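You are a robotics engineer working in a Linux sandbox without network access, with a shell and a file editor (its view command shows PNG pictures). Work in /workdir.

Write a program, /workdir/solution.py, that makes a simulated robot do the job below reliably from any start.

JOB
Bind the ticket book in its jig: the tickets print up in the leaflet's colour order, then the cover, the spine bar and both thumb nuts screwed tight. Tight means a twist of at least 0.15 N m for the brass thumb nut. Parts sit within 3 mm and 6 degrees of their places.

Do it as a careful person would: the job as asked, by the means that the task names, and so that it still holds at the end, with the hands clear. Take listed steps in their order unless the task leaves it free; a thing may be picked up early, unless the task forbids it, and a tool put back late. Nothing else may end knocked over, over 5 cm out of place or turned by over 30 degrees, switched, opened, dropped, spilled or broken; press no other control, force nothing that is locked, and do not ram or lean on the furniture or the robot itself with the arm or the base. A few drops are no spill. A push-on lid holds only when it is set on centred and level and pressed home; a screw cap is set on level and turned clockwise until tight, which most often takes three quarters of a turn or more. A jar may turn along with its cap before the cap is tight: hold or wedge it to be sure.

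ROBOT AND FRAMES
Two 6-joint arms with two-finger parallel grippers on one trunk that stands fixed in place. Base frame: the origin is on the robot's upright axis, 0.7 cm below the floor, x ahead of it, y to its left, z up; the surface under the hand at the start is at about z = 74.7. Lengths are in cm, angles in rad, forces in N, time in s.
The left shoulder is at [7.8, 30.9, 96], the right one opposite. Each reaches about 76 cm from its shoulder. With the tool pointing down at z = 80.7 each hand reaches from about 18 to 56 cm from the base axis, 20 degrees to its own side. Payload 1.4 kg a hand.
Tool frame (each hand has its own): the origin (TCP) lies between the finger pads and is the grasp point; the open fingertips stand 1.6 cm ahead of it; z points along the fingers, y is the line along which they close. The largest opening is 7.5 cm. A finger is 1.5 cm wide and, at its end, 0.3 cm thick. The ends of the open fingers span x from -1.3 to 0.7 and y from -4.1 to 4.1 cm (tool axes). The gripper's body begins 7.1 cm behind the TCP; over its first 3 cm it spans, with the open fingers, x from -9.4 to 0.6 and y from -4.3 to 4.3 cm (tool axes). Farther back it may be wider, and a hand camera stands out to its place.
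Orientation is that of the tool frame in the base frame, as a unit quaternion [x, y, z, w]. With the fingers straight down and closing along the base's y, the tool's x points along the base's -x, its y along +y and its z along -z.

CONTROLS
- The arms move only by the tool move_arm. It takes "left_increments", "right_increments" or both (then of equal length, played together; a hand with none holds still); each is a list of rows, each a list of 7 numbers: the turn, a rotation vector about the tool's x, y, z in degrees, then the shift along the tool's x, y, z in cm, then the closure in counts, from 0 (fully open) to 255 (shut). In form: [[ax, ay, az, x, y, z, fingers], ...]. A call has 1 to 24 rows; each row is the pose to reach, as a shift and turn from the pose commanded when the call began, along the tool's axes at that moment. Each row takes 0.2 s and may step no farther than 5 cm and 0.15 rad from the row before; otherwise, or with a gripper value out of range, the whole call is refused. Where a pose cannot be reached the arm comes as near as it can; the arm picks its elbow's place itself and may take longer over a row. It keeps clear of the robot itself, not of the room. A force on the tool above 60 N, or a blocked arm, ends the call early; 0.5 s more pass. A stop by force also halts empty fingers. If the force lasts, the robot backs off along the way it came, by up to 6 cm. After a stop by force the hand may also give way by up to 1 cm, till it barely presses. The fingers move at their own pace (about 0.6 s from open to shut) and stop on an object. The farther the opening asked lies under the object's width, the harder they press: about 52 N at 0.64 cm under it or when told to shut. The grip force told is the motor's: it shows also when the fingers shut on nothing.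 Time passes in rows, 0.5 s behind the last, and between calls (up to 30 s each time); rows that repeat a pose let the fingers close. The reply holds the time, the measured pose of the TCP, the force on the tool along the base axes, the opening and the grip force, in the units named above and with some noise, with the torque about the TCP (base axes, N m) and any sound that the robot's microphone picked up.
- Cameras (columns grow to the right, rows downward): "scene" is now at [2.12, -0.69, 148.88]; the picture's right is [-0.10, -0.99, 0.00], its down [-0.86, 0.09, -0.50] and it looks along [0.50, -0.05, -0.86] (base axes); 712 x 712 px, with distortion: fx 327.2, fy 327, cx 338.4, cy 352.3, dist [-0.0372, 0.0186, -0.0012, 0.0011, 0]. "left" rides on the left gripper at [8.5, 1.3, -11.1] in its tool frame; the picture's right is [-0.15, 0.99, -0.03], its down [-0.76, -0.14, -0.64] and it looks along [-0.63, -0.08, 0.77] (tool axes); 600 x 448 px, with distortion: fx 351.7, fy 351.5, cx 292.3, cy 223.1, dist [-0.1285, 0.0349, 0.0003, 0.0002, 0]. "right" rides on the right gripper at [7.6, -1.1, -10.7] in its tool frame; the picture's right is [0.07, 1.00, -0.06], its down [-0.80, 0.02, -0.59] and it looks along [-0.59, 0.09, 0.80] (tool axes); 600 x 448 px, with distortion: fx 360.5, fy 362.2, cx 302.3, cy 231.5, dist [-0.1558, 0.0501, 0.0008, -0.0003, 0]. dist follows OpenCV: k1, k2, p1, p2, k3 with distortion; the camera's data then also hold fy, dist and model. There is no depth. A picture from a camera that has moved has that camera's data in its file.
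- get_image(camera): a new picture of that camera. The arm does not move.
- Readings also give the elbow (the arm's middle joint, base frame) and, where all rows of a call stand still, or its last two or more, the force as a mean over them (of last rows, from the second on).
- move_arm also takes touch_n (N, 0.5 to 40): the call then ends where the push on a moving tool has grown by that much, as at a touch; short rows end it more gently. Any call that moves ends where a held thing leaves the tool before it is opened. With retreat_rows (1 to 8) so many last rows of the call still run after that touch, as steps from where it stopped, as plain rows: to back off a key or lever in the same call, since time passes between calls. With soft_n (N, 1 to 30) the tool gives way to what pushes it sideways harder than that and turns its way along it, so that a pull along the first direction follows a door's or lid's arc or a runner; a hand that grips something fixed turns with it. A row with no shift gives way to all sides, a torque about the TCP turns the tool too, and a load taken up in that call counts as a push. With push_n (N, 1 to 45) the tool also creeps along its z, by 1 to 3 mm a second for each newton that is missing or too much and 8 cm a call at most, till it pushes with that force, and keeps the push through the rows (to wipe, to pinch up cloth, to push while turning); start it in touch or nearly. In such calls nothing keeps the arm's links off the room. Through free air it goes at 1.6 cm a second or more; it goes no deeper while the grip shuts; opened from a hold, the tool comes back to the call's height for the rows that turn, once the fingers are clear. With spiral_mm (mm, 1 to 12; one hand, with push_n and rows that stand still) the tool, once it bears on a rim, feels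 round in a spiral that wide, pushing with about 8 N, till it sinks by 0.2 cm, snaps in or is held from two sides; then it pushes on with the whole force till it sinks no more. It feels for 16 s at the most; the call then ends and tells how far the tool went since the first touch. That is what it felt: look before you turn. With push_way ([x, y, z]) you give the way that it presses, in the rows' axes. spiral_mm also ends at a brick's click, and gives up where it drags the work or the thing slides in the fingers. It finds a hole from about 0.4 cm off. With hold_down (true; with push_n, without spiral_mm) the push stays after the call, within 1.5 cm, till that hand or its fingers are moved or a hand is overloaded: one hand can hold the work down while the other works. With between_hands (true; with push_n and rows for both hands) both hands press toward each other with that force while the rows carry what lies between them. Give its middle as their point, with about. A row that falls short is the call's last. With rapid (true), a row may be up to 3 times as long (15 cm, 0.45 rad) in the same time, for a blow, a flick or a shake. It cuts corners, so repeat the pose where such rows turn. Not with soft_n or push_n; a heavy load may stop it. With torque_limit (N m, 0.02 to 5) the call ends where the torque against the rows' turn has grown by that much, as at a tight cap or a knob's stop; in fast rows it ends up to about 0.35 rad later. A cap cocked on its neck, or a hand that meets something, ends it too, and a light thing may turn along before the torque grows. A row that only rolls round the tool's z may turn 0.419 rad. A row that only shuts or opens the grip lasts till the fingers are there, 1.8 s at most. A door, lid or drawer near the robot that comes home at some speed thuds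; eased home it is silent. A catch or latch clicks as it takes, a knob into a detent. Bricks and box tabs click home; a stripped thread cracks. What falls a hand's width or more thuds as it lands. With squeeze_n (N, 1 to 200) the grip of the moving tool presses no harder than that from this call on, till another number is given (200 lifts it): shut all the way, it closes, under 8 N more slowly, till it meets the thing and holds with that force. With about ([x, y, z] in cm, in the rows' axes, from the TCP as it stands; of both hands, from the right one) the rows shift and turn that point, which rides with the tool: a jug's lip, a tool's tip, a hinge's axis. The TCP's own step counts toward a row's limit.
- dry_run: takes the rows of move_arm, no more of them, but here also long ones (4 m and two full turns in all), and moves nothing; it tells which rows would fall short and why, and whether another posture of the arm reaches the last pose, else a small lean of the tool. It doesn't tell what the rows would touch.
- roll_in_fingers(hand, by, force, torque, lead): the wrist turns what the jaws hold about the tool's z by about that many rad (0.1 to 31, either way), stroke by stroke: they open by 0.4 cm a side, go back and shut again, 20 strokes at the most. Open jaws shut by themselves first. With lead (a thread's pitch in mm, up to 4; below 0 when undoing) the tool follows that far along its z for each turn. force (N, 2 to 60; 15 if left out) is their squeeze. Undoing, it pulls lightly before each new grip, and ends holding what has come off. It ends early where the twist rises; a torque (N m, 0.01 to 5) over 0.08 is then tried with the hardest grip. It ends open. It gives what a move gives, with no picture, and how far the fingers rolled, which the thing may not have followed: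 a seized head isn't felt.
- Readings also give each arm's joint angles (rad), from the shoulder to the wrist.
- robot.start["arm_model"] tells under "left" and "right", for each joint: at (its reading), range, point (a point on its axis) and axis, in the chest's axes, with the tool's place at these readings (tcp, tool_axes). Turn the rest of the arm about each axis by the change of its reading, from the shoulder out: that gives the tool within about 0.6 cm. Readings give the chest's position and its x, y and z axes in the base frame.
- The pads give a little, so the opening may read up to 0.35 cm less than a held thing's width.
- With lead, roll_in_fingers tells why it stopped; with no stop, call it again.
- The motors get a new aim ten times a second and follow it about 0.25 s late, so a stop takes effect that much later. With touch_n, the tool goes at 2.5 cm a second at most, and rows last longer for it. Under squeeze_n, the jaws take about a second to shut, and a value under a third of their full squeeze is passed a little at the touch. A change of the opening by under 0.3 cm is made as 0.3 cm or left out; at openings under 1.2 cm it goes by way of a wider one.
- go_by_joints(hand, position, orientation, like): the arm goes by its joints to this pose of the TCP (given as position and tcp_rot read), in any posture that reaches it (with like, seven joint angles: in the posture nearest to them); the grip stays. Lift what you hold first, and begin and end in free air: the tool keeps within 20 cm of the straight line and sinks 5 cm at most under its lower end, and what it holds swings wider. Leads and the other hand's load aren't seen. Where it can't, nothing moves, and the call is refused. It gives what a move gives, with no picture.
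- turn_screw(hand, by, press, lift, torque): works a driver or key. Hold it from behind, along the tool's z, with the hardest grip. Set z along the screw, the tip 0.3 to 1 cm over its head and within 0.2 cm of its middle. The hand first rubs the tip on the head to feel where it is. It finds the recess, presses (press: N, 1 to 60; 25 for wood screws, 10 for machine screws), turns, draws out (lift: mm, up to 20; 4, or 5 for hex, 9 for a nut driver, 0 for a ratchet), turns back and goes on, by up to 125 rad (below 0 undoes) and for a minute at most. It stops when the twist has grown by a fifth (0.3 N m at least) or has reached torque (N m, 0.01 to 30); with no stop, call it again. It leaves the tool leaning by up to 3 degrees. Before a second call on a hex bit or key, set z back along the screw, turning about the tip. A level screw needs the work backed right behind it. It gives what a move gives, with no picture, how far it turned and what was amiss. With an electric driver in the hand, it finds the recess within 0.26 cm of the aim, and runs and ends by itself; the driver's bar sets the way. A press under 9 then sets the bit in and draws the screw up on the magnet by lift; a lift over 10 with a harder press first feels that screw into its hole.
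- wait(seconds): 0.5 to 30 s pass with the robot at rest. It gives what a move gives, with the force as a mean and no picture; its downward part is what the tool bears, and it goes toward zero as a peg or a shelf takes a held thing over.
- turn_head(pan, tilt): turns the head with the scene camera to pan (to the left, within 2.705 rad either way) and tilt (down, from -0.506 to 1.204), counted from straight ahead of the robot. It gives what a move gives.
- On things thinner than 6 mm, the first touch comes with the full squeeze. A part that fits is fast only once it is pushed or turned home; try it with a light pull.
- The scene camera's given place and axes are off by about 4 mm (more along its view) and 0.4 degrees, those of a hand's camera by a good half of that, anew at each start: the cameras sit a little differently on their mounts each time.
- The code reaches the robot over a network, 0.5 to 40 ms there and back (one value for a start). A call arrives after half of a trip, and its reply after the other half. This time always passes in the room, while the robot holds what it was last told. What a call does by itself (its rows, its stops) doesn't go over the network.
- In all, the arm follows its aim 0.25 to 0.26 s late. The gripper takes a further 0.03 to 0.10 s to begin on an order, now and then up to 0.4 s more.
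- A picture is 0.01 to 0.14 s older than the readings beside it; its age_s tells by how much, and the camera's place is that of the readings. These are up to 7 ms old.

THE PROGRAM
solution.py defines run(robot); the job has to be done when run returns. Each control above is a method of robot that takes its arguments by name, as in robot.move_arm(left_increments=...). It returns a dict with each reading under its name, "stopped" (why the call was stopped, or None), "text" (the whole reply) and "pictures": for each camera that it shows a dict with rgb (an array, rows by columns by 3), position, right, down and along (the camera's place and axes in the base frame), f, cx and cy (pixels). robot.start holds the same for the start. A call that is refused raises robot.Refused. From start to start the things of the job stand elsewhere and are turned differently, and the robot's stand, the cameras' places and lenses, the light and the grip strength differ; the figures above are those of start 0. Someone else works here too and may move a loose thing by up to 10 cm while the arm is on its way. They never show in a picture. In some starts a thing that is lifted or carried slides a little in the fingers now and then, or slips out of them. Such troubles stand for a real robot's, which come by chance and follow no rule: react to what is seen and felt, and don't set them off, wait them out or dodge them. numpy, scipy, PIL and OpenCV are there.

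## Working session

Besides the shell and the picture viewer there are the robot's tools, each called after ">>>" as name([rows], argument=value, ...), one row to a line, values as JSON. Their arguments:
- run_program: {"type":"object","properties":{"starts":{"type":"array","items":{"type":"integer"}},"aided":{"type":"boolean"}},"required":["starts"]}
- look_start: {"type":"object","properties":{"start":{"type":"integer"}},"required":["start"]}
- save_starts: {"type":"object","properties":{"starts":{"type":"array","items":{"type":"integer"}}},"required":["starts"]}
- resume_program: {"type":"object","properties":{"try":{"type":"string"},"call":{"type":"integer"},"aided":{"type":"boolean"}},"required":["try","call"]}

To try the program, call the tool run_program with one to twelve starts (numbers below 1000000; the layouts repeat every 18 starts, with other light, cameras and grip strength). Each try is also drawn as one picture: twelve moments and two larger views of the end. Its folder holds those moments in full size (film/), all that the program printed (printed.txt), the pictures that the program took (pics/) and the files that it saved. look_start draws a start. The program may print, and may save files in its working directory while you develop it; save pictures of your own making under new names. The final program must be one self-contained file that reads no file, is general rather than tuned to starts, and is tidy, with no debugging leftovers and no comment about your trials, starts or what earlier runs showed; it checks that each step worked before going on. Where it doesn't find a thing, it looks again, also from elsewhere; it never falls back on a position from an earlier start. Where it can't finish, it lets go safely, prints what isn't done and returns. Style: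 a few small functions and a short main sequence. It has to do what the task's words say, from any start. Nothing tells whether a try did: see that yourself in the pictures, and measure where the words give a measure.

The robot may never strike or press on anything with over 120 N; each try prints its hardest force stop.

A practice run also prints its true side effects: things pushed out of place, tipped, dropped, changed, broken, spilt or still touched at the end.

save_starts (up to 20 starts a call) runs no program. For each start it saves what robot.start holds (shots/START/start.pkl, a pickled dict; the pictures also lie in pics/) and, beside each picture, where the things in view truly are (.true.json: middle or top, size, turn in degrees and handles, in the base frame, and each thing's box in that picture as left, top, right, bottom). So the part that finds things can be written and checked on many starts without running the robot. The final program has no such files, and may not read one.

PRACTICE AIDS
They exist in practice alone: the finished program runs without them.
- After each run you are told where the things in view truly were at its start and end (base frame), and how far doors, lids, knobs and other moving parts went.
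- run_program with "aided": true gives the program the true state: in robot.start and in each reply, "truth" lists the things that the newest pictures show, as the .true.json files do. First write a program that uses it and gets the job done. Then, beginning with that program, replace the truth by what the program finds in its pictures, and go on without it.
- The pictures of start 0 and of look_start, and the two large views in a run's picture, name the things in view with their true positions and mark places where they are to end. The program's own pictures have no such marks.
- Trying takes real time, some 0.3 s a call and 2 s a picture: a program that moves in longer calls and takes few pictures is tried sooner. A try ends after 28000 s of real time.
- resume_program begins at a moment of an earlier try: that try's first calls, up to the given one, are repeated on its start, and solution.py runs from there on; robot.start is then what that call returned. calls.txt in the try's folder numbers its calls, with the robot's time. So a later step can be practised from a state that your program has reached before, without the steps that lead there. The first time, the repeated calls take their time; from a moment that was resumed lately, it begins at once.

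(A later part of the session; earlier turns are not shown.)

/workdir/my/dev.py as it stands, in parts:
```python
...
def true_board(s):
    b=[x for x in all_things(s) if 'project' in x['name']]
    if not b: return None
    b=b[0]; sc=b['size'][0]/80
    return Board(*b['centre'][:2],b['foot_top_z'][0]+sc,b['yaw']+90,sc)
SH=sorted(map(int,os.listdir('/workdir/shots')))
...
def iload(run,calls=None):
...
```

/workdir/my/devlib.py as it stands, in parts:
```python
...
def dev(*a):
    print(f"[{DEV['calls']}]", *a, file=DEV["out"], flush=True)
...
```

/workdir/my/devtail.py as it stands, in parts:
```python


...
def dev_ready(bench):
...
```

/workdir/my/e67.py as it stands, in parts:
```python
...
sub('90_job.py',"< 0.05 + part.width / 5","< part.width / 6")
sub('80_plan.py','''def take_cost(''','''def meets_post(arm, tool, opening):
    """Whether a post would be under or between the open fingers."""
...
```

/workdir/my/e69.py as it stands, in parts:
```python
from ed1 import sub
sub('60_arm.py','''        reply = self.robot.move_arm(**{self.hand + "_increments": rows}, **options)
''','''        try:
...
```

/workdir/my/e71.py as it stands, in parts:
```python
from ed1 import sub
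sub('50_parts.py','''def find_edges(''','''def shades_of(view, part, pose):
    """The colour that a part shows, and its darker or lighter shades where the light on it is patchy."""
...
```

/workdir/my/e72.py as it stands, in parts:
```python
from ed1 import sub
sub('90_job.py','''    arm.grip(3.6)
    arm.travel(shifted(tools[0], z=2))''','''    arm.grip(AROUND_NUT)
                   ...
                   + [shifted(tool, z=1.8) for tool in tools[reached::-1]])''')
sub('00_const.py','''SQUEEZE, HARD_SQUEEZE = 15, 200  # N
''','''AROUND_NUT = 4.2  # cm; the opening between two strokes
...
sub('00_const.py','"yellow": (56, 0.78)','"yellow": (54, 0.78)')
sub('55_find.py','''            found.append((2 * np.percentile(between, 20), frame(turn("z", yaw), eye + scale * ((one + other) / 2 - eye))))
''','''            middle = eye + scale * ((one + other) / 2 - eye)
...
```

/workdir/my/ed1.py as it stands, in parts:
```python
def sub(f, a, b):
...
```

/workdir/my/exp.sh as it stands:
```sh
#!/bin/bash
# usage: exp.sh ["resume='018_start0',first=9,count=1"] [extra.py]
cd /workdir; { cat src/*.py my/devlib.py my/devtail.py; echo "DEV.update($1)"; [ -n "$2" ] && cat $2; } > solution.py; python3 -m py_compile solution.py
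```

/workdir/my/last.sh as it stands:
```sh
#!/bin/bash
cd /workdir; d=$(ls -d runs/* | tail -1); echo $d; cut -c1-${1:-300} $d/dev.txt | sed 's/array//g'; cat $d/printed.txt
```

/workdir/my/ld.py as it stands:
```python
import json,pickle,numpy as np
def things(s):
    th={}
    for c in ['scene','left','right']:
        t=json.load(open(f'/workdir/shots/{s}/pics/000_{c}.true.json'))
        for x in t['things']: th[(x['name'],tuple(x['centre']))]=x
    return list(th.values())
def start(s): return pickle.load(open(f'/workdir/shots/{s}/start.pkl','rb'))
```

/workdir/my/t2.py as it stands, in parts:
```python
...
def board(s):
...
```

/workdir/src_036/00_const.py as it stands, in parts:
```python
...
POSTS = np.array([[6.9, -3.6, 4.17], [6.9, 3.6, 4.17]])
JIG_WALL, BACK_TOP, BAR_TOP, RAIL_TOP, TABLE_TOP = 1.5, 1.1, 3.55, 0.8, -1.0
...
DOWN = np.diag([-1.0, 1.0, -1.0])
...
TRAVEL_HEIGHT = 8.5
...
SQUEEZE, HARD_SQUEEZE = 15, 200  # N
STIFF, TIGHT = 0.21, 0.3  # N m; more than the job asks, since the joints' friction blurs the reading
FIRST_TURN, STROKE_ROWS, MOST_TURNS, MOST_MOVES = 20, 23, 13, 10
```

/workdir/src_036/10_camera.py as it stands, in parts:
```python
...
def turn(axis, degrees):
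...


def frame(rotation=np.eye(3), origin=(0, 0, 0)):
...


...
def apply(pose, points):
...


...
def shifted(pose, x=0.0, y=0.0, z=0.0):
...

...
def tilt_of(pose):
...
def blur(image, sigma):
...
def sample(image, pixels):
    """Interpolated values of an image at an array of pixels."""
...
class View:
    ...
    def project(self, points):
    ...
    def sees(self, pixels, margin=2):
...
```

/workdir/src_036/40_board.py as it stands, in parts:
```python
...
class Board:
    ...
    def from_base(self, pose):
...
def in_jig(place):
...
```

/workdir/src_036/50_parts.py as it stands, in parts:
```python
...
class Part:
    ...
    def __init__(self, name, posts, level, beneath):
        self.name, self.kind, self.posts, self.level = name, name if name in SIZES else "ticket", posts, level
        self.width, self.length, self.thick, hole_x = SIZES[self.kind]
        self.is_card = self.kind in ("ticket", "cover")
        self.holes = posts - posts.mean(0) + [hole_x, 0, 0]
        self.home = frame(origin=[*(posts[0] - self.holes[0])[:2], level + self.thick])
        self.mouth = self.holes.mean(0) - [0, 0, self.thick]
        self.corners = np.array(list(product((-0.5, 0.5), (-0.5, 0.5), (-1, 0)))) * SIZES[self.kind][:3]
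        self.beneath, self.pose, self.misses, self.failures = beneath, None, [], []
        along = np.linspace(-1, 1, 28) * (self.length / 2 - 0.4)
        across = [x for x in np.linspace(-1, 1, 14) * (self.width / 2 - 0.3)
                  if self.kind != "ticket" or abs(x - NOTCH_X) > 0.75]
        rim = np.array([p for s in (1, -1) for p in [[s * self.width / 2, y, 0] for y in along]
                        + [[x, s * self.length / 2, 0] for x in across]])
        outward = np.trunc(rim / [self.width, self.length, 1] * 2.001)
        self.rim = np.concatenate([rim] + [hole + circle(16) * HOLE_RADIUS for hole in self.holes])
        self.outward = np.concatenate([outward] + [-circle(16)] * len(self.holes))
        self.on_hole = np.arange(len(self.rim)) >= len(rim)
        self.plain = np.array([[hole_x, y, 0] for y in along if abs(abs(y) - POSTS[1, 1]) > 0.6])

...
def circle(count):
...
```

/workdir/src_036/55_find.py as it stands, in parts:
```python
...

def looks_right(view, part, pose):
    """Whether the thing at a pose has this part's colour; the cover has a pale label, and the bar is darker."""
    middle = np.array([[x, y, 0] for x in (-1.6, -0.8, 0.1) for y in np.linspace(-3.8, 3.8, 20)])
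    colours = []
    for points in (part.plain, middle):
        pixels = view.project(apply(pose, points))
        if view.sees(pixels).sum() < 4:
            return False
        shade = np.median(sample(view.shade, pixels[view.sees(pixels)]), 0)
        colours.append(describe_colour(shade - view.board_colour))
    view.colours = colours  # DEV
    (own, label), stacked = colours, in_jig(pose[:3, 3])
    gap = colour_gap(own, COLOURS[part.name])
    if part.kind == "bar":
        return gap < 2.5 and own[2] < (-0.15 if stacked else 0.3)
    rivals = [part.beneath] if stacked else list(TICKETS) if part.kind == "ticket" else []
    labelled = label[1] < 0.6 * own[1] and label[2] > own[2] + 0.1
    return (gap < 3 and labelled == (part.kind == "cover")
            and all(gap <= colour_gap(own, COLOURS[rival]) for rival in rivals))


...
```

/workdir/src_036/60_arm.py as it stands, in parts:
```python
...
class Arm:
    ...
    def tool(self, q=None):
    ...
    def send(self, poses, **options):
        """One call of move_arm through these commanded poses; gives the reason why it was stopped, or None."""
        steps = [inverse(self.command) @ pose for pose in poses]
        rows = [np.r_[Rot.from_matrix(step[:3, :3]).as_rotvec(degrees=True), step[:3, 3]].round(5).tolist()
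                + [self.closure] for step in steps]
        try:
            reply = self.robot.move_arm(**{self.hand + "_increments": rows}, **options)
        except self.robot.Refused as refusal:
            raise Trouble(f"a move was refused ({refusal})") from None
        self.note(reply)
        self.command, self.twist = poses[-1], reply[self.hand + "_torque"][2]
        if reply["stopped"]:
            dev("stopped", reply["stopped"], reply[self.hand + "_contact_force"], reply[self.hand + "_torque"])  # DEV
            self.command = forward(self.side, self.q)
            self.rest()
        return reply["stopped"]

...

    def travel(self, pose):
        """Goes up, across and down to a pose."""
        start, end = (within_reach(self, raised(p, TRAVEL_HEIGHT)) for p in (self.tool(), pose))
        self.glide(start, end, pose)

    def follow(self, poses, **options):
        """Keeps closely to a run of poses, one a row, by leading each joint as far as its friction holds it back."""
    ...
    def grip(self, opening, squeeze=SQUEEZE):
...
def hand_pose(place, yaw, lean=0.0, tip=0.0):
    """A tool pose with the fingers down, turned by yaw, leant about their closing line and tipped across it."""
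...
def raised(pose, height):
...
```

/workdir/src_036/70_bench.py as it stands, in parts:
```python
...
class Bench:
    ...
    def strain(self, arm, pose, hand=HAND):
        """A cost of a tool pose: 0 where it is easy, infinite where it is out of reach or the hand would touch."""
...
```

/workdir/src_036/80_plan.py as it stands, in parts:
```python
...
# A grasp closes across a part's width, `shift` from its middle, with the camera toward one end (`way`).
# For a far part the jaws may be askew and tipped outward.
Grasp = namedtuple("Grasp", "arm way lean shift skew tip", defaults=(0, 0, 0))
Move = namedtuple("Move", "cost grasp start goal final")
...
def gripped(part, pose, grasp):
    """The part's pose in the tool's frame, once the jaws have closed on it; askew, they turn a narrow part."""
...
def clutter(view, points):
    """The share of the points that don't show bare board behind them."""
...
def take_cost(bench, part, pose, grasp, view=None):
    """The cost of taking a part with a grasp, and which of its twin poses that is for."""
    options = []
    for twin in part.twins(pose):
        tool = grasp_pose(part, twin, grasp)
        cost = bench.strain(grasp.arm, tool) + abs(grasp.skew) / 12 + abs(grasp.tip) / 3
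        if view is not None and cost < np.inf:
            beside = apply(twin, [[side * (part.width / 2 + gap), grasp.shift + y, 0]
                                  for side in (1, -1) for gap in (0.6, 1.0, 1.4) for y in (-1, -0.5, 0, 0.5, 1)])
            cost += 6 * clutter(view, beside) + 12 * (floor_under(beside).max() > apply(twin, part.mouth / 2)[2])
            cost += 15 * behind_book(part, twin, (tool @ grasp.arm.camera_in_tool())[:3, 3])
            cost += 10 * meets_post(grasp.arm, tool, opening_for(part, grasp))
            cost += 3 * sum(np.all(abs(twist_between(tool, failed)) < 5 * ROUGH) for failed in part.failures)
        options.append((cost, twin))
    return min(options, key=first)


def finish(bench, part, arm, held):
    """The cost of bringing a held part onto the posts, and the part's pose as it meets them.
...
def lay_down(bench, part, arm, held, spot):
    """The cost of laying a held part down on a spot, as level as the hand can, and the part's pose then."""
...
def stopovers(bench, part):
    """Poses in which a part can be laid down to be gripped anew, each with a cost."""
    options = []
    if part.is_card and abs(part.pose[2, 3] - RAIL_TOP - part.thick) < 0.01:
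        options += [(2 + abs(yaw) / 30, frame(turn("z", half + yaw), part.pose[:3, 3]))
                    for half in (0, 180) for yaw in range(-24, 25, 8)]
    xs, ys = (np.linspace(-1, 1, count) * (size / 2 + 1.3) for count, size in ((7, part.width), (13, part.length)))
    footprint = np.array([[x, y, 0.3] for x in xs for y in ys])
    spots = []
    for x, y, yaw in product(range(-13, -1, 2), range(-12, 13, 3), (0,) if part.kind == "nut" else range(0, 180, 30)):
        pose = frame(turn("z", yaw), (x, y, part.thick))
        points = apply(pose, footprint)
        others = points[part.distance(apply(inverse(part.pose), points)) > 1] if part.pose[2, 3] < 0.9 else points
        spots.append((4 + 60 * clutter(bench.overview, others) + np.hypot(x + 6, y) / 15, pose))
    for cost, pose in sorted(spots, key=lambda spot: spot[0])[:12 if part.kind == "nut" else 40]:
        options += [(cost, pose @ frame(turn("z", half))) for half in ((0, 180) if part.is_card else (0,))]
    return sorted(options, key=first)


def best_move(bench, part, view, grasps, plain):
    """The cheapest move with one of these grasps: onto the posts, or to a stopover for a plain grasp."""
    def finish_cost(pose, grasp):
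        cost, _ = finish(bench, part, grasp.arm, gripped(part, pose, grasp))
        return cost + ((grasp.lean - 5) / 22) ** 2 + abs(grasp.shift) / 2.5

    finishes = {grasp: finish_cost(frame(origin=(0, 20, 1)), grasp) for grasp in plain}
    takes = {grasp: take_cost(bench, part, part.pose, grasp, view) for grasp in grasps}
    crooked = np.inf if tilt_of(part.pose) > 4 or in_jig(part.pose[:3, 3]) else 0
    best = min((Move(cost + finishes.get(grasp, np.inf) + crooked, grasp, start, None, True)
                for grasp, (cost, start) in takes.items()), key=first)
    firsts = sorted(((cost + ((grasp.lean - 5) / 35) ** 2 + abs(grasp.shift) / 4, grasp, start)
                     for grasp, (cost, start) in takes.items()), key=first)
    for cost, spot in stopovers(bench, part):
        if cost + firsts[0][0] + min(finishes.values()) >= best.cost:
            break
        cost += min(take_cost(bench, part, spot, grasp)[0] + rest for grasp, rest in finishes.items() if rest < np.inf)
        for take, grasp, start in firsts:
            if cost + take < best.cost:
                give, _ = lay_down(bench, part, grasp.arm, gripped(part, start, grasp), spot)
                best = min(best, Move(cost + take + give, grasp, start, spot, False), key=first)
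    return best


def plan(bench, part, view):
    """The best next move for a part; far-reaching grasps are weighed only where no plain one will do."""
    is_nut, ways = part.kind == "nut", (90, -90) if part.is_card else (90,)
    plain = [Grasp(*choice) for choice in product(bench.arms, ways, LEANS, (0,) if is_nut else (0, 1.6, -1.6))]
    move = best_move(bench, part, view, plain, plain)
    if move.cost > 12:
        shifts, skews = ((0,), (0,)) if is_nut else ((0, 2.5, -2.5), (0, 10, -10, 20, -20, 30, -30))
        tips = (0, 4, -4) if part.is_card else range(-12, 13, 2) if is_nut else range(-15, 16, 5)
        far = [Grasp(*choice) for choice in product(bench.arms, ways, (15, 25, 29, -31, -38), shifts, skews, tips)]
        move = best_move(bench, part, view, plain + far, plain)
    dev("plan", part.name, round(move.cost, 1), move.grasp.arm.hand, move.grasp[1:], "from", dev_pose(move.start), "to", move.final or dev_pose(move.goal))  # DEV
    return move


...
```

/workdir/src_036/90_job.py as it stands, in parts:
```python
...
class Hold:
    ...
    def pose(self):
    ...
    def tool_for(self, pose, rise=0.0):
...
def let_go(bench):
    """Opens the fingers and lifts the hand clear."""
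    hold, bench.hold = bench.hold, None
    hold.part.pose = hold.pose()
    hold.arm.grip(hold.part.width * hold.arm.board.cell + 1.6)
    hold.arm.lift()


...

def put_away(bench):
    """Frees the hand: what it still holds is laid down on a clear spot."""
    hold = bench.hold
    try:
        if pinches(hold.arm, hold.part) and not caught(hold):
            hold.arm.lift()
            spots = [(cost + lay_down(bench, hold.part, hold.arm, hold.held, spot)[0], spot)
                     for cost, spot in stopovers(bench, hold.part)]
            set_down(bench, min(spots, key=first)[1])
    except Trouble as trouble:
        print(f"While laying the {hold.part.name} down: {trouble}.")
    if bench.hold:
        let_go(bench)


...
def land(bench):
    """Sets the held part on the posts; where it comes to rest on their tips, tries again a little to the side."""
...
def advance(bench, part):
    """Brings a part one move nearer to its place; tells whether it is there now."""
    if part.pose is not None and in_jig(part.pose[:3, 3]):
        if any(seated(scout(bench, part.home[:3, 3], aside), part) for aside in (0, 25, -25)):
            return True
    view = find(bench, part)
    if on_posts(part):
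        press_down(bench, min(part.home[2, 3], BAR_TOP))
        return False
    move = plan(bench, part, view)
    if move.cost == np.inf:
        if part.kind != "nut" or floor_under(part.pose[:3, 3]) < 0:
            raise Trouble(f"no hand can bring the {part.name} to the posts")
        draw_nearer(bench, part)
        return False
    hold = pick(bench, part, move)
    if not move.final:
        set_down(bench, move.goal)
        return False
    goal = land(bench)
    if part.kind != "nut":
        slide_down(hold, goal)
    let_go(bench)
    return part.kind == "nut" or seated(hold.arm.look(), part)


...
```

```bash
cd /workdir; cat > my/e73.py <<'EOF'
from ed1 import sub
sub('00_const.py','MOST_TURNS, MOST_MOVES = 20, 23, 13, 10','MOST_TURNS, MOST_MOVES = 20, 23, 13, 18')
sub('50_parts.py','''        self.beneath, self.pose, self.misses, self.failures = beneath, None, [], []
''','''        self.beneath, self.pose, self.face_down = beneath, None, False
        self.misses, self.failures, self.stops = [], [], []
''')
sub('55_find.py','''def looks_right(view, part, pose):
    """Whether the thing at a pose has this part's colour; the cover has a pale label, and the bar is darker."""
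''','''def shows_print(view, pose):
    """Whether the card at a pose lies print up: its letters show as fine detail along its middle."""
    pixels = view.project(apply(pose, list(product(np.linspace(-1.6, 0.1, 7), np.linspace(-3.8, 3.8, 30), [0]))))
    grey = view.log.mean(2)
    detail = abs(sample(blur(grey, 1) - blur(grey, 3), pixels[view.sees(pixels)]))
    return np.sum(detail > 0.022) >= len(detail) / 4


def looks_right(view, part, pose):
    """Whether the thing at a pose has this part's colour; the cover's face has a pale label, and the bar is darker."""
''')
sub('55_find.py','''    return (gap < 3 and labelled == (part.kind == "cover")
''','''    return (gap < 3 and (labelled == (part.kind == "cover") or not shows_print(view, pose))
''')
sub('60_arm.py','''    def travel(self, pose):''','''    def travel(self, pose, height=TRAVEL_HEIGHT):''')
sub('60_arm.py','''raised(p, TRAVEL_HEIGHT)) for p in (self.tool(), pose))''','''raised(p, height)) for p in (self.tool(), pose))''')
sub('80_plan.py','''# For a far part the jaws may be askew and tipped outward.''','''# For a far part or a leaning one the jaws may be askew and tipped.''')
sub('80_plan.py','''        cost = bench.strain(grasp.arm, tool) + abs(grasp.skew) / 12 + abs(grasp.tip) / 3
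''','''        slant = tool[:3, 1] @ twin[:3, 2] * part.is_card
        cost = bench.strain(grasp.arm, tool) + abs(grasp.skew) / 12 + abs(grasp.tip) / 3 + 75 * slant ** 2
''')
sub('80_plan.py','''    if part.is_card and abs(part.pose[2, 3] - RAIL_TOP - part.thick) < 0.01:''','''    if part.is_card and abs(part.pose[2, 3] - RAIL_TOP - part.thick) < 0.01 and not part.face_down:''')
sub('80_plan.py','''        spots.append((4 + 60 * clutter(bench.overview, others) + np.hypot(x + 6, y) / 15, pose))
''','''        tried = sum(np.linalg.norm((pose - stop)[:2, 3]) < 3.5 for stop in part.stops)
        spots.append((4 + 60 * clutter(bench.overview, others) + np.hypot(x + 6, y) / 15 + tried ** 2, pose))
''')
s=open('src/80_plan.py').read()
s=s[:s.index('def best_move')]+'''def page_turn(bench, part, grasp):
    """The cost and tool poses of standing a card, held by one end, on the other and laying it over like a page."""
    radius, angles = part.length / 2 + abs(grasp.shift) - 0.2, np.linspace(100, 170, 15)
    arc = [hand_pose(turn("y", -angle) @ [radius, 0, 0], 0, lean) @ frame(origin=(0.4, 0, -1.3))
           for angle, lean in zip(angles, np.interp(angles, (115, 170), (grasp.lean - angles[0], -15)))]
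    best = np.inf, []
    for cost, spot in stopovers(bench, part):
        if cost < best[0]:
            tools = [spot @ frame(turn("z", 90), (0, part.length / 2, -part.thick)) @ pose for pose in arc]
            best = min(best, (cost + max(bench.strain(grasp.arm, tool) for tool in tools), tools), key=first)
    return best


def best_move(bench, part, view, grasps, finals):
    """The cheapest move: the final one, onto the posts or over, or one to a stopover where a final grasp will do."""
    def finish_cost(pose, grasp):
        if part.face_down:
            return page_turn(bench, part, grasp)[0]
        cost, _ = finish(bench, part, grasp.arm, gripped(part, pose, grasp))
        return cost + ((grasp.lean - 5) / 22) ** 2 + abs(grasp.shift) / 2.5

    finishes = {grasp: finish_cost(frame(origin=(0, 20, 1)), grasp) for grasp in finals}
    takes = {grasp: take_cost(bench, part, part.pose, grasp, view) for grasp in dict.fromkeys(finals + grasps)}
    crooked = np.inf if tilt_of(part.pose) > (9 if part.is_card else 4) or in_jig(part.pose[:3, 3]) else 0
    best = min((Move(cost + finishes.get(grasp, np.inf) + crooked, grasp, start, None, True)
                for grasp, (cost, start) in takes.items()), key=first)
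    firsts = sorted(((cost + ((grasp.lean - 5) / 35) ** 2 + abs(grasp.shift) / 4, grasp, start)
                     for grasp in grasps for cost, start in [takes[grasp]]), key=first)
'''+s[s.index('    for cost, spot in stopovers(bench, part):\n        if cost + firsts'):]
open('src/80_plan.py','w').write(s)
sub('80_plan.py','''    move = best_move(bench, part, view, plain, plain)
''','''    by_the_end = [Grasp(arm, way, lean, 4.5 * np.sign(way)) for arm, way, lean in product(bench.arms, ways, (26, 32))]
    finals = by_the_end if part.face_down else plain
    move = best_move(bench, part, view, plain, finals)
''')
sub('80_plan.py','''        tips = (0, 4, -4) if part.is_card else range(-12, 13, 2) if is_nut else range(-15, 16, 5)
''','''        for_cards = (0, 4, -4) if tilt_of(part.pose) < 12 else range(-30, 31, 10)
        tips = for_cards if part.is_card else range(-12, 13, 2) if is_nut else range(-15, 16, 5)
''')
sub('80_plan.py','plain + far, plain)','plain + far, finals)')
sub('90_job.py','''hold.arm.board.cell + 1.6)''','''hold.arm.board.cell + (2.4 if in_jig(hold.part.pose[:3, 3]) else 1.6))''')
sub('90_job.py','''    hold = bench.hold
    hold.arm.travel(hold.tool_for(lay_down(''','''    hold = bench.hold
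    hold.part.stops.append(spot)
    hold.arm.travel(hold.tool_for(lay_down(''')
sub('90_job.py','''def put_away(bench):''','''def turn_over(bench, grasp):
    """Lays the held card down on its other face."""
    _, tools = page_turn(bench, bench.hold.part, grasp)
    grasp.arm.travel(shifted(tools[0], z=1), tools[0][2, 3] + POSTS[0, 2] + 1)
    grasp.arm.grip(0, SQUEEZE / 2)
    grasp.arm.follow(tools)
    let_go(bench)


def put_away(bench):''')
sub('90_job.py','''    move = plan(bench, part, view)
''','''    part.face_down = part.is_card and not shows_print(view, part.pose)
    move = plan(bench, part, view)
''')
sub('90_job.py','''    goal = land(bench)
''','''    if part.face_down:
        turn_over(bench, move.grasp)
        return False
    goal = land(bench)
''')
sub('80_plan.py','''dev("plan", part.name, round''','''dev("plan", part.name + "-DOWN" * part.face_down, round''')
EOF
PYTHONPATH=my python3 my/e73.py
cat > my/x5.py <<'EOF'

_plan, _fit_on = plan, fit_on
class Enough(Exception): pass
def plan(bench, part, view):
    if part.face_down: part.was_down = True
    elif getattr(part, "was_down", 0): raise Enough()
    else: dev("forcing"); part.face_down = True
    return _plan(bench, part, view)
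def fit_on(bench, part):
    if part.name in ("red", "green", "pink", "cover"):
        try: _fit_on(bench, part)
        except Enough: dev("FLIPPED TWICE", part.name)
        global plan
        mine, plan = plan, _plan
        part.level = BACK_TOP + 0.2 * ("red", "green", "pink", "cover").index(part.name); part.home[2, 3] = part.level + part.thick
        _fit_on(bench, part)
        plan = mine
    if part.name == "cover": raise SystemError("done")
EOF
my/final.sh; my/exp.sh "most=8" my/x5.py
```

```text
1770 solution.py
```

>>> run_program(starts=[58,66,65], aided=true)

```text
start 58: the program ran to its end; ended at 908 s after 676 calls; force stops 0; side effects: none; picture: runs/037_start58/film.png
truly, at the start (base frame, cm): red gift ticket middle [52.0, 6.8, 75.4], turned 72.0 degrees; orange gift ticket middle [41.9, 22.2, 75.4], turned 74.0 degrees; yellow gift ticket middle [52.9, 21.3, 75.4], turned 103.0 degrees; green gift ticket middle [48.9, -25.4, 75.4], turned -91.0 degrees; blue gift ticket middle [40.6, 7.2, 75.4], turned -92.0 degrees; purple gift ticket middle [35.7, -38.7, 75.4], turned -92.0 degrees; pink gift ticket middle [36.9, -23.3, 75.4], turned -106.0 degrees; ticket book cover middle [47.9, -39.8, 75.4], turned -99.0 degrees; spine bar middle [55.6, -26.4, 74.9], turned -87.0 degrees; brass thumb nut middle [45.3, 5.5, 75.0], turned -42.0 degrees; brass thumb nut middle [30.1, -17.0, 75.0], turned 81.0 degrees; grey project board middle [43.1, -8.5, 74.7], turned -96.0 degrees; ticket book back middle [48.0, -9.0, 77.0], turned -96.0 degrees
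truly, at the end (base frame, cm): red gift ticket middle [48.0, -9.0, 75.6], turned -96.0 degrees; orange gift ticket middle [41.9, 22.2, 75.4], turned 74.0 degrees; yellow gift ticket middle [52.9, 21.3, 75.4], turned 103.0 degrees; green gift ticket middle [47.9, -9.1, 75.8], turned -96.0 degrees; blue gift ticket middle [40.7, 7.0, 75.4], turned -93.0 degrees; purple gift ticket middle [35.6, -38.7, 75.4], turned -92.0 degrees; pink gift ticket middle [47.9, -9.1, 76.0], turned -96.0 degrees; ticket book cover middle [48.0, -9.1, 76.2], turned -96.0 degrees; spine bar middle [55.6, -26.4, 74.9], turned -87.0 degrees; brass thumb nut middle [45.3, 5.5, 75.0], turned -42.0 degrees; brass thumb nut middle [30.1, -17.0, 75.0], turned 81.0 degrees; ticket book back middle [48.0, -9.1, 77.0], turned -96.0 degrees; grey project board middle [43.1, -8.6, 74.7], turned -96.0 degrees; ticket book leaflet middle [75.4, -16.9, 86.8], turned -99.0 degrees
Trying again: stopped in row 15 (right hand): the held thing left the tool; the commanded pose is now the measured one.
Trying again: stopped in row 14 (right hand): the held thing left the tool; the commanded pose is now the measured one.
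Trying again: stopped in row 11 (left hand): the held thing left the tool; the commanded pose is now the measured one.

start 66: the program ran to its end; ended at 845 s after 684 calls; force stops 0; side effects: none; picture: runs/037_start66/film.png
truly, at the start (base frame, cm): red gift ticket middle [37.2, -17.0, 76.0], turned -82.0 degrees; orange gift ticket middle [44.7, 41.9, 76.0], turned -89.0 degrees; yellow gift ticket middle [33.3, 41.1, 76.0], turned -92.0 degrees; green gift ticket middle [36.8, -3.1, 76.0], turned -51.0 degrees; blue gift ticket middle [48.8, -16.5, 76.0], turned -68.0 degrees; purple gift ticket middle [45.9, 27.3, 76.0], turned 102.0 degrees; pink gift ticket middle [34.4, 26.4, 76.0], turned 122.0 degrees; ticket book cover middle [48.4, -2.3, 76.1], turned 97.0 degrees; spine bar middle [33.0, 10.4, 75.6], turned -94.0 degrees; brass thumb nut middle [51.8, 24.1, 75.7], turned -54.0 degrees; brass thumb nut middle [26.3, 8.1, 75.7], turned 106.0 degrees; grey project board middle [39.9, 12.3, 75.4], turned -86.0 degrees; ticket book back middle [44.6, 12.6, 77.5], turned -86.0 degrees
truly, at the end (base frame, cm): red gift ticket middle [44.5, 12.6, 76.3], turned -86.0 degrees; yellow gift ticket middle [33.3, 41.1, 76.0], turned -92.0 degrees; green gift ticket middle [44.5, 12.6, 76.5], turned -86.0 degrees; blue gift ticket middle [48.8, -16.5, 76.0], turned -68.0 degrees; purple gift ticket middle [45.9, 27.3, 76.0], turned 102.0 degrees; pink gift ticket middle [44.5, 12.6, 76.6], turned -86.0 degrees; ticket book cover middle [32.0, 10.2, 75.3], turned 96.0 degrees; spine bar middle [39.4, 15.3, 75.6], turned -94.0 degrees; brass thumb nut middle [51.9, 24.1, 75.7], turned -54.0 degrees; brass thumb nut middle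 [26.3, 8.1, 75.7], turned 106.0 degrees; grey project board middle [39.9, 12.3, 75.4], turned -86.0 degrees; ticket book back middle [44.5, 12.6, 77.5], turned -86.0 degrees; ticket book leaflet middle [72.0, 4.8, 87.5], turned -74.0 degrees
Trying again: stopped in row 14 (right hand): the held thing left the tool; the commanded pose is now the measured one.
Trying again: stopped in row 17 (left hand): the held thing left the tool; the commanded pose is now the measured one.
Trying again: stopped in row 14 (right hand): the held thing left the tool; the commanded pose is now the measured one.
Trying again: stopped in row 14 (left hand): the held thing left the tool; the commanded pose is now the measured one.
Trying again: stopped in row 13 (right hand): the held thing left the tool; the commanded pose is now the measured one.
Trying again: stopped in row 14 (left hand): the held thing left the tool; the commanded pose is now the measured one.
Trying again: stopped in row 12 (left hand): the held thing left the tool; the commanded pose is now the measured one.
Trying again: stopped in row 13 (left hand): the held thing left the tool; the commanded pose is now the measured one.

start 65: the program ran to its end; ended at 1062 s after 847 calls; force stops 0; side effects: none; picture: runs/037_start65/film.png
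truly, at the start (base frame, cm): red gift ticket middle [43.1, -40.1, 75.9], turned -116.0 degrees; orange gift ticket middle [44.5, -26.2, 75.9], turned 85.0 degrees; yellow gift ticket middle [55.5, -26.7, 75.9], turned 85.0 degrees; green gift ticket middle [48.0, 19.9, 75.9], turned -81.0 degrees; blue gift ticket middle [46.6, 5.9, 75.9], turned 79.0 degrees; purple gift ticket middle [59.5, 18.7, 75.9], turned 72.0 degrees; pink gift ticket middle [54.5, -41.4, 75.9], turned 113.0 degrees; ticket book cover middle [58.6, 4.7, 76.0], turned 87.0 degrees; spine bar middle [36.7, -23.6, 75.4], turned 84.0 degrees; brass thumb nut middle [50.4, -1.2, 75.5], turned -125.0 degrees; brass thumb nut middle [65.6, -6.2, 75.5], turned -76.0 degrees; grey project board middle [49.9, -10.5, 75.3], turned -95.0 degrees; ticket book back middle [54.8, -10.9, 77.5], turned -95.0 degrees
truly, at the end (base frame, cm): red gift ticket middle [54.8, -11.0, 76.2], turned -94.0 degrees; orange gift ticket middle [44.1, -26.2, 75.9], turned 87.0 degrees; yellow gift ticket middle [55.5, -26.7, 75.9], turned 85.0 degrees; green gift ticket middle [54.7, -11.0, 76.4], turned -94.0 degrees; blue gift ticket middle [47.2, 5.9, 75.9], turned 86.0 degrees; purple gift ticket middle [59.6, 18.8, 75.9], turned 72.0 degrees; pink gift ticket middle [54.8, -11.0, 76.6], turned -94.0 degrees; ticket book cover middle [54.7, -11.0, 76.8], turned -94.0 degrees; spine bar middle [36.8, -23.6, 75.4], turned 84.0 degrees; brass thumb nut middle [50.4, -1.2, 75.5], turned -125.0 degrees; brass thumb nut middle [65.6, -6.2, 75.5], turned -76.0 degrees; ticket book back middle [54.8, -10.9, 77.5], turned -94.0 degrees; grey project board middle [49.9, -10.5, 75.3], turned -94.0 degrees; ticket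 book leaflet middle [79.6, -21.7, 87.3], turned -92.0 degrees
Trying again: stopped in row 12 (right hand): the held thing left the tool; the commanded pose is now the measured one.
Trying again: the red doesn't lie as it did.
Trying again: stopped in row 17 (left hand): the held thing left the tool; the commanded pose is now the measured one.
Trying again: stopped in row 11 (right hand): the held thing left the tool; the commanded pose is now the measured one.
Trying again: stopped in row 11 (right hand): the held thing left the tool; the commanded pose is now the measured one.
Trying again: stopped in row 13 (right hand): the held thing left the tool; the commanded pose is now the measured one.
Trying again: stopped in row 6 (right hand): the held thing left the tool; the commanded pose is now the measured one.
```

```bash
cd /workdir; for s in 58 66 65; do echo S$s; grep -h "plan \|TROUBLE\|forcing\|FLIPPED\|Error" runs/037_start$s/dev.txt | sed 's/np.float64//g; s/the held thing.*//; s/tilt 0.0//g' | cut -c1-130; done | grep -v forcing | head -75
```

```text
S58
[54] plan red-DOWN 8.6 left (-90, -5, 0, 0, 0) from (7.49 16.42 1.00 yaw 167.8 ) to (-7.00 0.00 0.20 yaw 30.0 )
[85] plan red-DOWN 4.6 right (90, 32, (4.5), 0, 0) from (-7.06 0.13 0.20 yaw 30.5 ) to True
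[116] plan red-DOWN 4.7 right (-90, 32, (-4.5), 0, 0) from (-12.44 1.29 0.20 yaw 18.4 ) to True
[148] FLIPPED TWICE red
[151] plan red 3.4 right (90, 5, 1.6, 0, 0) from (-12.69 1.16 0.20 yaw -161.5 ) to True
[204] plan green-DOWN 4.6 right (-90, 32, (-4.5), 0, 0) from (7.53 -16.51 1.00 yaw 4.3 ) to True
[233] plan green-DOWN 7.4 left (-90, 32, (-4.5), 0, 0) from (-1.85 6.60 0.86 yaw 153.9 tilt 5.7) to True
[282] plan green-DOWN 4.3 right (90, 32, (4.5), 0, 0) from (-8.29 1.04 0.20 yaw 29.2 ) to True
[305] TROUBLE stopped in row 15 (right hand): 
[315] FLIPPED TWICE green
[318] plan green 0.1 right (90, 5, 0, 0, 0) from (-5.30 2.16 0.20 yaw -44.9 ) to True
[370] plan pink-DOWN 4.7 right (-90, 32, (-4.5), 0, 0) from (-5.17 -15.68 1.00 yaw -10.5 ) to True
[390] TROUBLE stopped in row 14 (right hand): 
[400] plan pink-DOWN 4.4 left (-90, 32, (-4.5), 0, 0) from (-6.15 -1.12 0.20 yaw 141.7 ) to True
[444] TROUBLE stopped in row 11 (left hand): 
[455] FLIPPED TWICE pink
[458] plan pink 0.2 right (90, 5, 0, 0, 0) from (-5.55 -2.81 0.20 yaw 51.4 ) to True
[500] plan cover-DOWN 4.2 right (90, 32, (4.5), 0, 0) from (7.87 -31.16 1.05 yaw -3.9 ) to True
[527] plan cover-DOWN 8.8 right (90, 5, 1.6, 0, 0) from (-13.49 -4.61 0.25 yaw -53.2 ) to (-7.00 0.00 0.25 yaw -60.0 )
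[558] plan cover-DOWN 4.7 left (-90, 32, (-4.5), 0, 0) from (-6.97 -0.09 0.25 yaw -59.5 ) to True
[593] plan cover-DOWN 4.7 left (90, 32, (4.5), 0, 0) from (-12.47 -1.41 0.25 yaw -21.6 ) to True
[630] FLIPPED TWICE cover
[633] plan cover 2.7 right (-90, 25, -1.6, 0, 0) from (-11.09 -2.26 0.25 yaw 177.8 ) to True
    if part.name == "cover": raise SystemError("done")
SystemError: done
S66
[53] plan red-DOWN 12.5 right (90, 32, (4.5), 0, 0) from (-4.97 -31.02 1.00 yaw 3.9 ) to True
[74] TROUBLE stopped in row 14 (right hand): 
[86] plan red-DOWN 17.9 left (-90, 32, (-4.5), 0, 0) from (-10.68 10.30 0.20 yaw 2.2 ) to True
[127] TROUBLE stopped in row 17 (left hand): 
[137] FLIPPED TWICE red
[140] plan red 1.5 left (-90, 5, 0, 0, 0) from (-4.37 -2.25 0.67 yaw -18.9 tilt 7.3) to True
[194] plan green-DOWN 5.6 right (90, 32, (4.5), 0, 0) from (-4.36 -16.19 1.00 yaw 35.0 ) to True
[232] TROUBLE stopped in row 14 (right hand): 
[245] plan green-DOWN 4.5 left (90, 32, (4.5), 0, 0) from (-5.44 3.70 0.71 yaw 6.1 tilt 5.2) to True
[268] TROUBLE stopped in row 14 (left hand): 
[278] FLIPPED TWICE green
[281] plan green 0.3 left (-90, 5, 0, 0, 0) from (-7.33 -2.25 0.20 yaw 167.5 ) to True
[340] plan pink-DOWN 6.3 left (-90, 32, (-4.5), 0, 0) from (-5.25 15.27 1.00 yaw -151.6 ) to True
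[401] plan pink-DOWN 4.3 left (-90, 32, (-4.5), 0, 0) from (-7.86 -1.26 0.20 yaw -12.4 ) to True
[450] FLIPPED TWICE pink
[453] plan pink 0.2 left (-90, 5, 0, 0, 0) from (-7.07 -2.33 0.20 yaw -9.9 ) to True
[507] plan cover-DOWN 5.0 right (90, 32, (4.5), 0, 0) from (7.99 -16.16 1.05 yaw -176.6 ) to True
[532] TROUBLE stopped in row 13 (right hand): 
[545] plan cover-DOWN 4.2 left (-90, 32, (-4.5), 0, 0) from (-7.37 1.32 0.25 yaw -1.6 ) to True
[587] TROUBLE stopped in row 14 (left hand): 
[594] plan cover-DOWN 4.4 left (-90, 32, (-4.5), 0, 0) from (-8.30 -2.60 0.25 yaw 2.1 ) to True
[636] TROUBLE stopped in row 12 (left hand): 
[643] plan cover-DOWN 4.2 left (-90, 32, (-4.5), 0, 0) from (-8.33 -1.10 0.25 yaw 3.2 ) to True
[684] TROUBLE stopped in row 13 (left hand): 
    if DEV["troubles"] >= DEV.get("most", 6): raise SystemError("dev stop: troubles")
SystemError: dev stop: troubles
S65
[55] plan red-DOWN 4.9 right (90, 32, (4.5), 0, 0) from (-4.57 -30.61 1.00 yaw -21.7 ) to True
[74] TROUBLE stopped in row 12 (right hand): 
[84] plan red-DOWN 4.4 left (90, 32, (4.5), 0, 0) from (-5.04 1.39 0.20 yaw -18.3 ) to True
[133] FLIPPED TWICE red
[136] plan red 0.3 right (-90, 5, 0, 0, 0) from (-7.36 -1.27 0.20 yaw -161.2 ) to True
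[140] TROUBLE the red doesn't lie as it did
[147] plan red 0.3 right (-90, 5, 0, 0, 0) from (-10.89 3.38 0.20 yaw -160.5 ) to True
[211] plan green-DOWN 4.6 left (90, 32, (4.5), 0, 0) from (-4.39 30.85 1.00 yaw 13.8 ) to True
[231] TROUBLE stopped in row 17 (left hand): 
[242] plan green-DOWN 5.0 right (90, 32, (4.5), 0, 0) from (-5.20 -1.77 0.20 yaw -171.0 ) to True
[283] TROUBLE stopped in row 11 (right hand): 
[293] FLIPPED TWICE green
[296] plan green 1.0 right (90, -12, 0, 0, 0) from (-6.89 2.47 0.20 yaw -16.4 ) to True
[364] plan pink-DOWN 5.6 right (-90, 32, (-4.5), 0, 0) from (7.21 -31.05 1.00 yaw -152.9 ) to True
[410] plan pink-DOWN 4.8 right (90, 32, (4.5), 0, 0) from (-7.04 1.84 0.20 yaw -179.1 ) to True
[450] TROUBLE stopped in row 11 (right hand): 
[461] FLIPPED TWICE pink
[464] plan pink 1.3 right (90, -12, 0, 0, 0) from (-6.90 2.25 0.20 yaw -18.5 ) to True
[532] plan cover-DOWN 11.0 left (90, -38, 0, 10, 0) from (7.64 16.28 1.05 yaw -178.5 ) to (-7.00 0.00 0.25 yaw 180.0 )
[561] plan cover-DOWN 4.8 right (90, 32, (4.5), 0, 0) from (-7.13 0.30 0.25 yaw -179.9 ) to True
[610] plan cover-DOWN 6.6 right (-90, 32, (-4.5), 0, 0) from (-13.19 1.57 0.25 yaw 14.9 ) to True
```

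```bash
cd /workdir/my; cat > t56.py <<'EOF'
from dev import *
Z=np.array([[x,y,0] for x in np.linspace(-1.6,0.1,7) for y in np.linspace(-3.8,3.8,30)])
out=[]
for run,calls in (('037_start58',(233,282,527,558,593,630)),('037_start66',(507,545,594,643)),('037_start65',(561,610))):
  for v in iload(run,calls):
    n,P=v.r['marks'][-1]; px=v.project(apply(P,Z)); s=v.sees(px); g=v.log.mean(2)
    print(run,v.r['call'],n,np.percentile(abs(sample(blur(g,1.0)-blur(g,3),px[s])),75).round(3),s.sum())
    im=v.rgb[...,::-1].copy()
    for x,y in px[[0,29,-1,-30]]: cv2.circle(im,(int(x),int(y)),3,(255,255,0),-1)
    im=cv2.resize(im,None,fx=.55,fy=.55,interpolation=cv2.INTER_AREA); cv2.putText(im,str(v.r['call']),(5,20),0,.6,(0,255,0),2); out.append(im)
cv2.imwrite('m.png',np.vstack([np.hstack(out[i:i+4]) for i in range(0,12,4)]))
EOF
python3 t56.py
```

```text
037_start58 233 green 0.084 210
037_start58 282 green 0.006 210
037_start58 527 cover 0.064 210
037_start58 558 cover 0.058 210
037_start58 593 cover 0.006 210
037_start58 630 cover 0.06 210
037_start66 507 cover 0.06 210
037_start66 545 cover 0.007 210
037_start66 594 cover 0.008 210
037_start66 643 cover 0.006 210
037_start65 561 cover 0.066 210
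037_start65 610 cover 0.003 210
```

View /workdir/my/m.png

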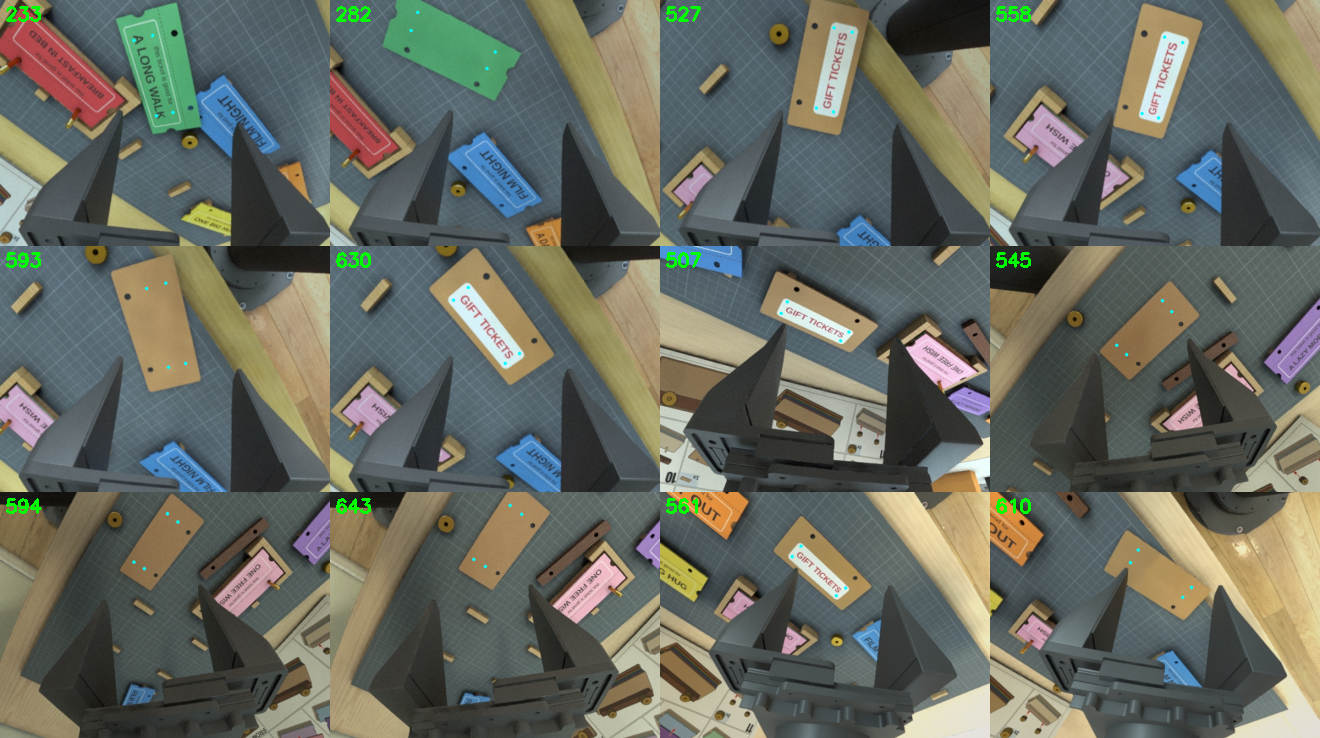

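```bash
cd /workdir; cat > my/x6.py <<'EOF'

_plan = plan
def plan(bench, part, view):
    dev("really down:", part.face_down); part.face_down = True
    return _plan(bench, part, view)
def turn_over(bench, grasp):
    arm, part = grasp.arm, bench.hold.part
    def spy(tag):
        r = bench.robot.get_image(camera="scene")
        t = [x for x in r["truth"] if part.name in x["name"]]
        t = t and (arm.board.from_base(frame(origin=t[0]["centre"]))[:3, 3], np.array(t[0]["foot_top_z"]) - arm.board.values[2])
        dev("   spy", tag, "pad", apply(arm.tool(), [-0.4, 0, 1.3]), round(tilt_of(arm.tool())), t, arm.opening, arm.reply[arm.hand + "_contact_force"])
    _, tools = page_turn(bench, part, grasp)
    dev("   arc", apply(tools[0], [-0.4, 0, 1.3]), apply(tools[-1], [-0.4, 0, 1.3]), "held", apply(bench.hold.held, [0, grasp.shift, -0.1]))
    spy("lifted")
    arm.travel(shifted(tools[0], z=1), tools[0][2, 3] + POSTS[0, 2] + 1); spy("over")
    arm.grip(0, SQUEEZE / 2); spy("eased")
    for k in range(0, 15, 3):
        arm.follow(tools[k:k + 3]); spy(k + 3)
    let_go(bench); spy("gone")
def fit_on(bench, part):
    if part.name in ("red", "cover"):
        for _ in range(3):
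            try: advance(bench, part)
            except Trouble as t:
                dev("TROUBLE", str(t)[:60])
                if bench.hold: put_away(bench)
        global plan
        mine, plan = plan, _plan
        if part.name == "red":
            while True:
                try:
                    if advance(bench, part): break
                except Trouble as t:
                    if bench.hold: put_away(bench)
        plan = mine
    if part.name == "cover": raise SystemError("done")
EOF
my/exp.sh "most=8" my/x6.py
```

```text
(no output)
```

>>> run_program(starts=[58,66], aided=true)

```text
start 58: the program ran to its end; ended at 456 s after 380 calls; force stops 0; side effects: none; picture: runs/038_start58/film.png
truly, at the start (base frame, cm): red gift ticket middle [52.0, 6.8, 75.4], turned 72.0 degrees; orange gift ticket middle [41.9, 22.2, 75.4], turned 74.0 degrees; yellow gift ticket middle [52.9, 21.3, 75.4], turned 103.0 degrees; green gift ticket middle [48.9, -25.4, 75.4], turned -91.0 degrees; blue gift ticket middle [40.6, 7.2, 75.4], turned -92.0 degrees; purple gift ticket middle [35.7, -38.7, 75.4], turned -92.0 degrees; pink gift ticket middle [36.9, -23.3, 75.4], turned -106.0 degrees; ticket book cover middle [47.9, -39.8, 75.4], turned -99.0 degrees; spine bar middle [55.6, -26.4, 74.9], turned -87.0 degrees; brass thumb nut middle [45.3, 5.5, 75.0], turned -42.0 degrees; brass thumb nut middle [30.1, -17.0, 75.0], turned 81.0 degrees; grey project board middle [43.1, -8.5, 74.7], turned -96.0 degrees; ticket book back middle [48.0, -9.0, 77.0], turned -96.0 degrees
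truly, at the end (base frame, cm): red gift ticket middle [48.1, -9.0, 75.6], turned -96.0 degrees; orange gift ticket middle [41.9, 22.2, 75.4], turned 74.0 degrees; green gift ticket middle [48.9, -25.4, 75.4], turned -91.0 degrees; blue gift ticket middle [40.6, 7.2, 75.4], turned -92.0 degrees; purple gift ticket middle [35.7, -38.7, 75.4], turned -92.0 degrees; pink gift ticket middle [36.5, -23.4, 75.4], turned -106.0 degrees; ticket book cover middle [31.2, -9.1, 74.6], turned 70.0 degrees; spine bar middle [55.6, -26.4, 74.9], turned -87.0 degrees; brass thumb nut middle [30.1, -17.0, 75.0], turned 81.0 degrees; grey project board middle [43.1, -8.5, 74.7], turned -96.0 degrees; ticket book back middle [48.0, -9.0, 77.0], turned -96.0 degrees; ticket book leaflet middle [75.4, -16.9, 86.8], turned -99.0 degrees

start 66: the program ran to its end; ended at 443 s after 364 calls; force stops 0; side effects: none; picture: runs/038_start66/film.png
truly, at the start (base frame, cm): red gift ticket middle [37.2, -17.0, 76.0], turned -82.0 degrees; orange gift ticket middle [44.7, 41.9, 76.0], turned -89.0 degrees; yellow gift ticket middle [33.3, 41.1, 76.0], turned -92.0 degrees; green gift ticket middle [36.8, -3.1, 76.0], turned -51.0 degrees; blue gift ticket middle [48.8, -16.5, 76.0], turned -68.0 degrees; purple gift ticket middle [45.9, 27.3, 76.0], turned 102.0 degrees; pink gift ticket middle [34.4, 26.4, 76.0], turned 122.0 degrees; ticket book cover middle [48.4, -2.3, 76.1], turned 97.0 degrees; spine bar middle [33.0, 10.4, 75.6], turned -94.0 degrees; brass thumb nut middle [51.8, 24.1, 75.7], turned -54.0 degrees; brass thumb nut middle [26.3, 8.1, 75.7], turned 106.0 degrees; grey project board middle [39.9, 12.3, 75.4], turned -86.0 degrees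; ticket book back middle [44.6, 12.6, 77.5], turned -86.0 degrees
truly, at the end (base frame, cm): red gift ticket middle [44.5, 12.6, 76.3], turned -86.0 degrees; yellow gift ticket middle [33.3, 41.1, 76.0], turned -92.0 degrees; green gift ticket middle [36.8, -3.1, 76.0], turned -51.0 degrees; blue gift ticket middle [48.8, -16.5, 76.0], turned -68.0 degrees; purple gift ticket middle [45.9, 27.3, 76.0], turned 102.0 degrees; pink gift ticket middle [34.4, 26.4, 76.0], turned 122.0 degrees; ticket book cover middle [28.8, 20.1, 75.3], turned -86.0 degrees; spine bar middle [33.3, 7.5, 75.6], turned -83.0 degrees; brass thumb nut middle [26.3, 8.1, 75.7], turned 106.0 degrees; grey project board middle [39.9, 12.3, 75.4], turned -86.0 degrees; ticket book back middle [44.5, 12.6, 77.5], turned -86.0 degrees; ticket book leaflet middle [72.0, 4.8, 87.5], turned -74.0 degrees
```

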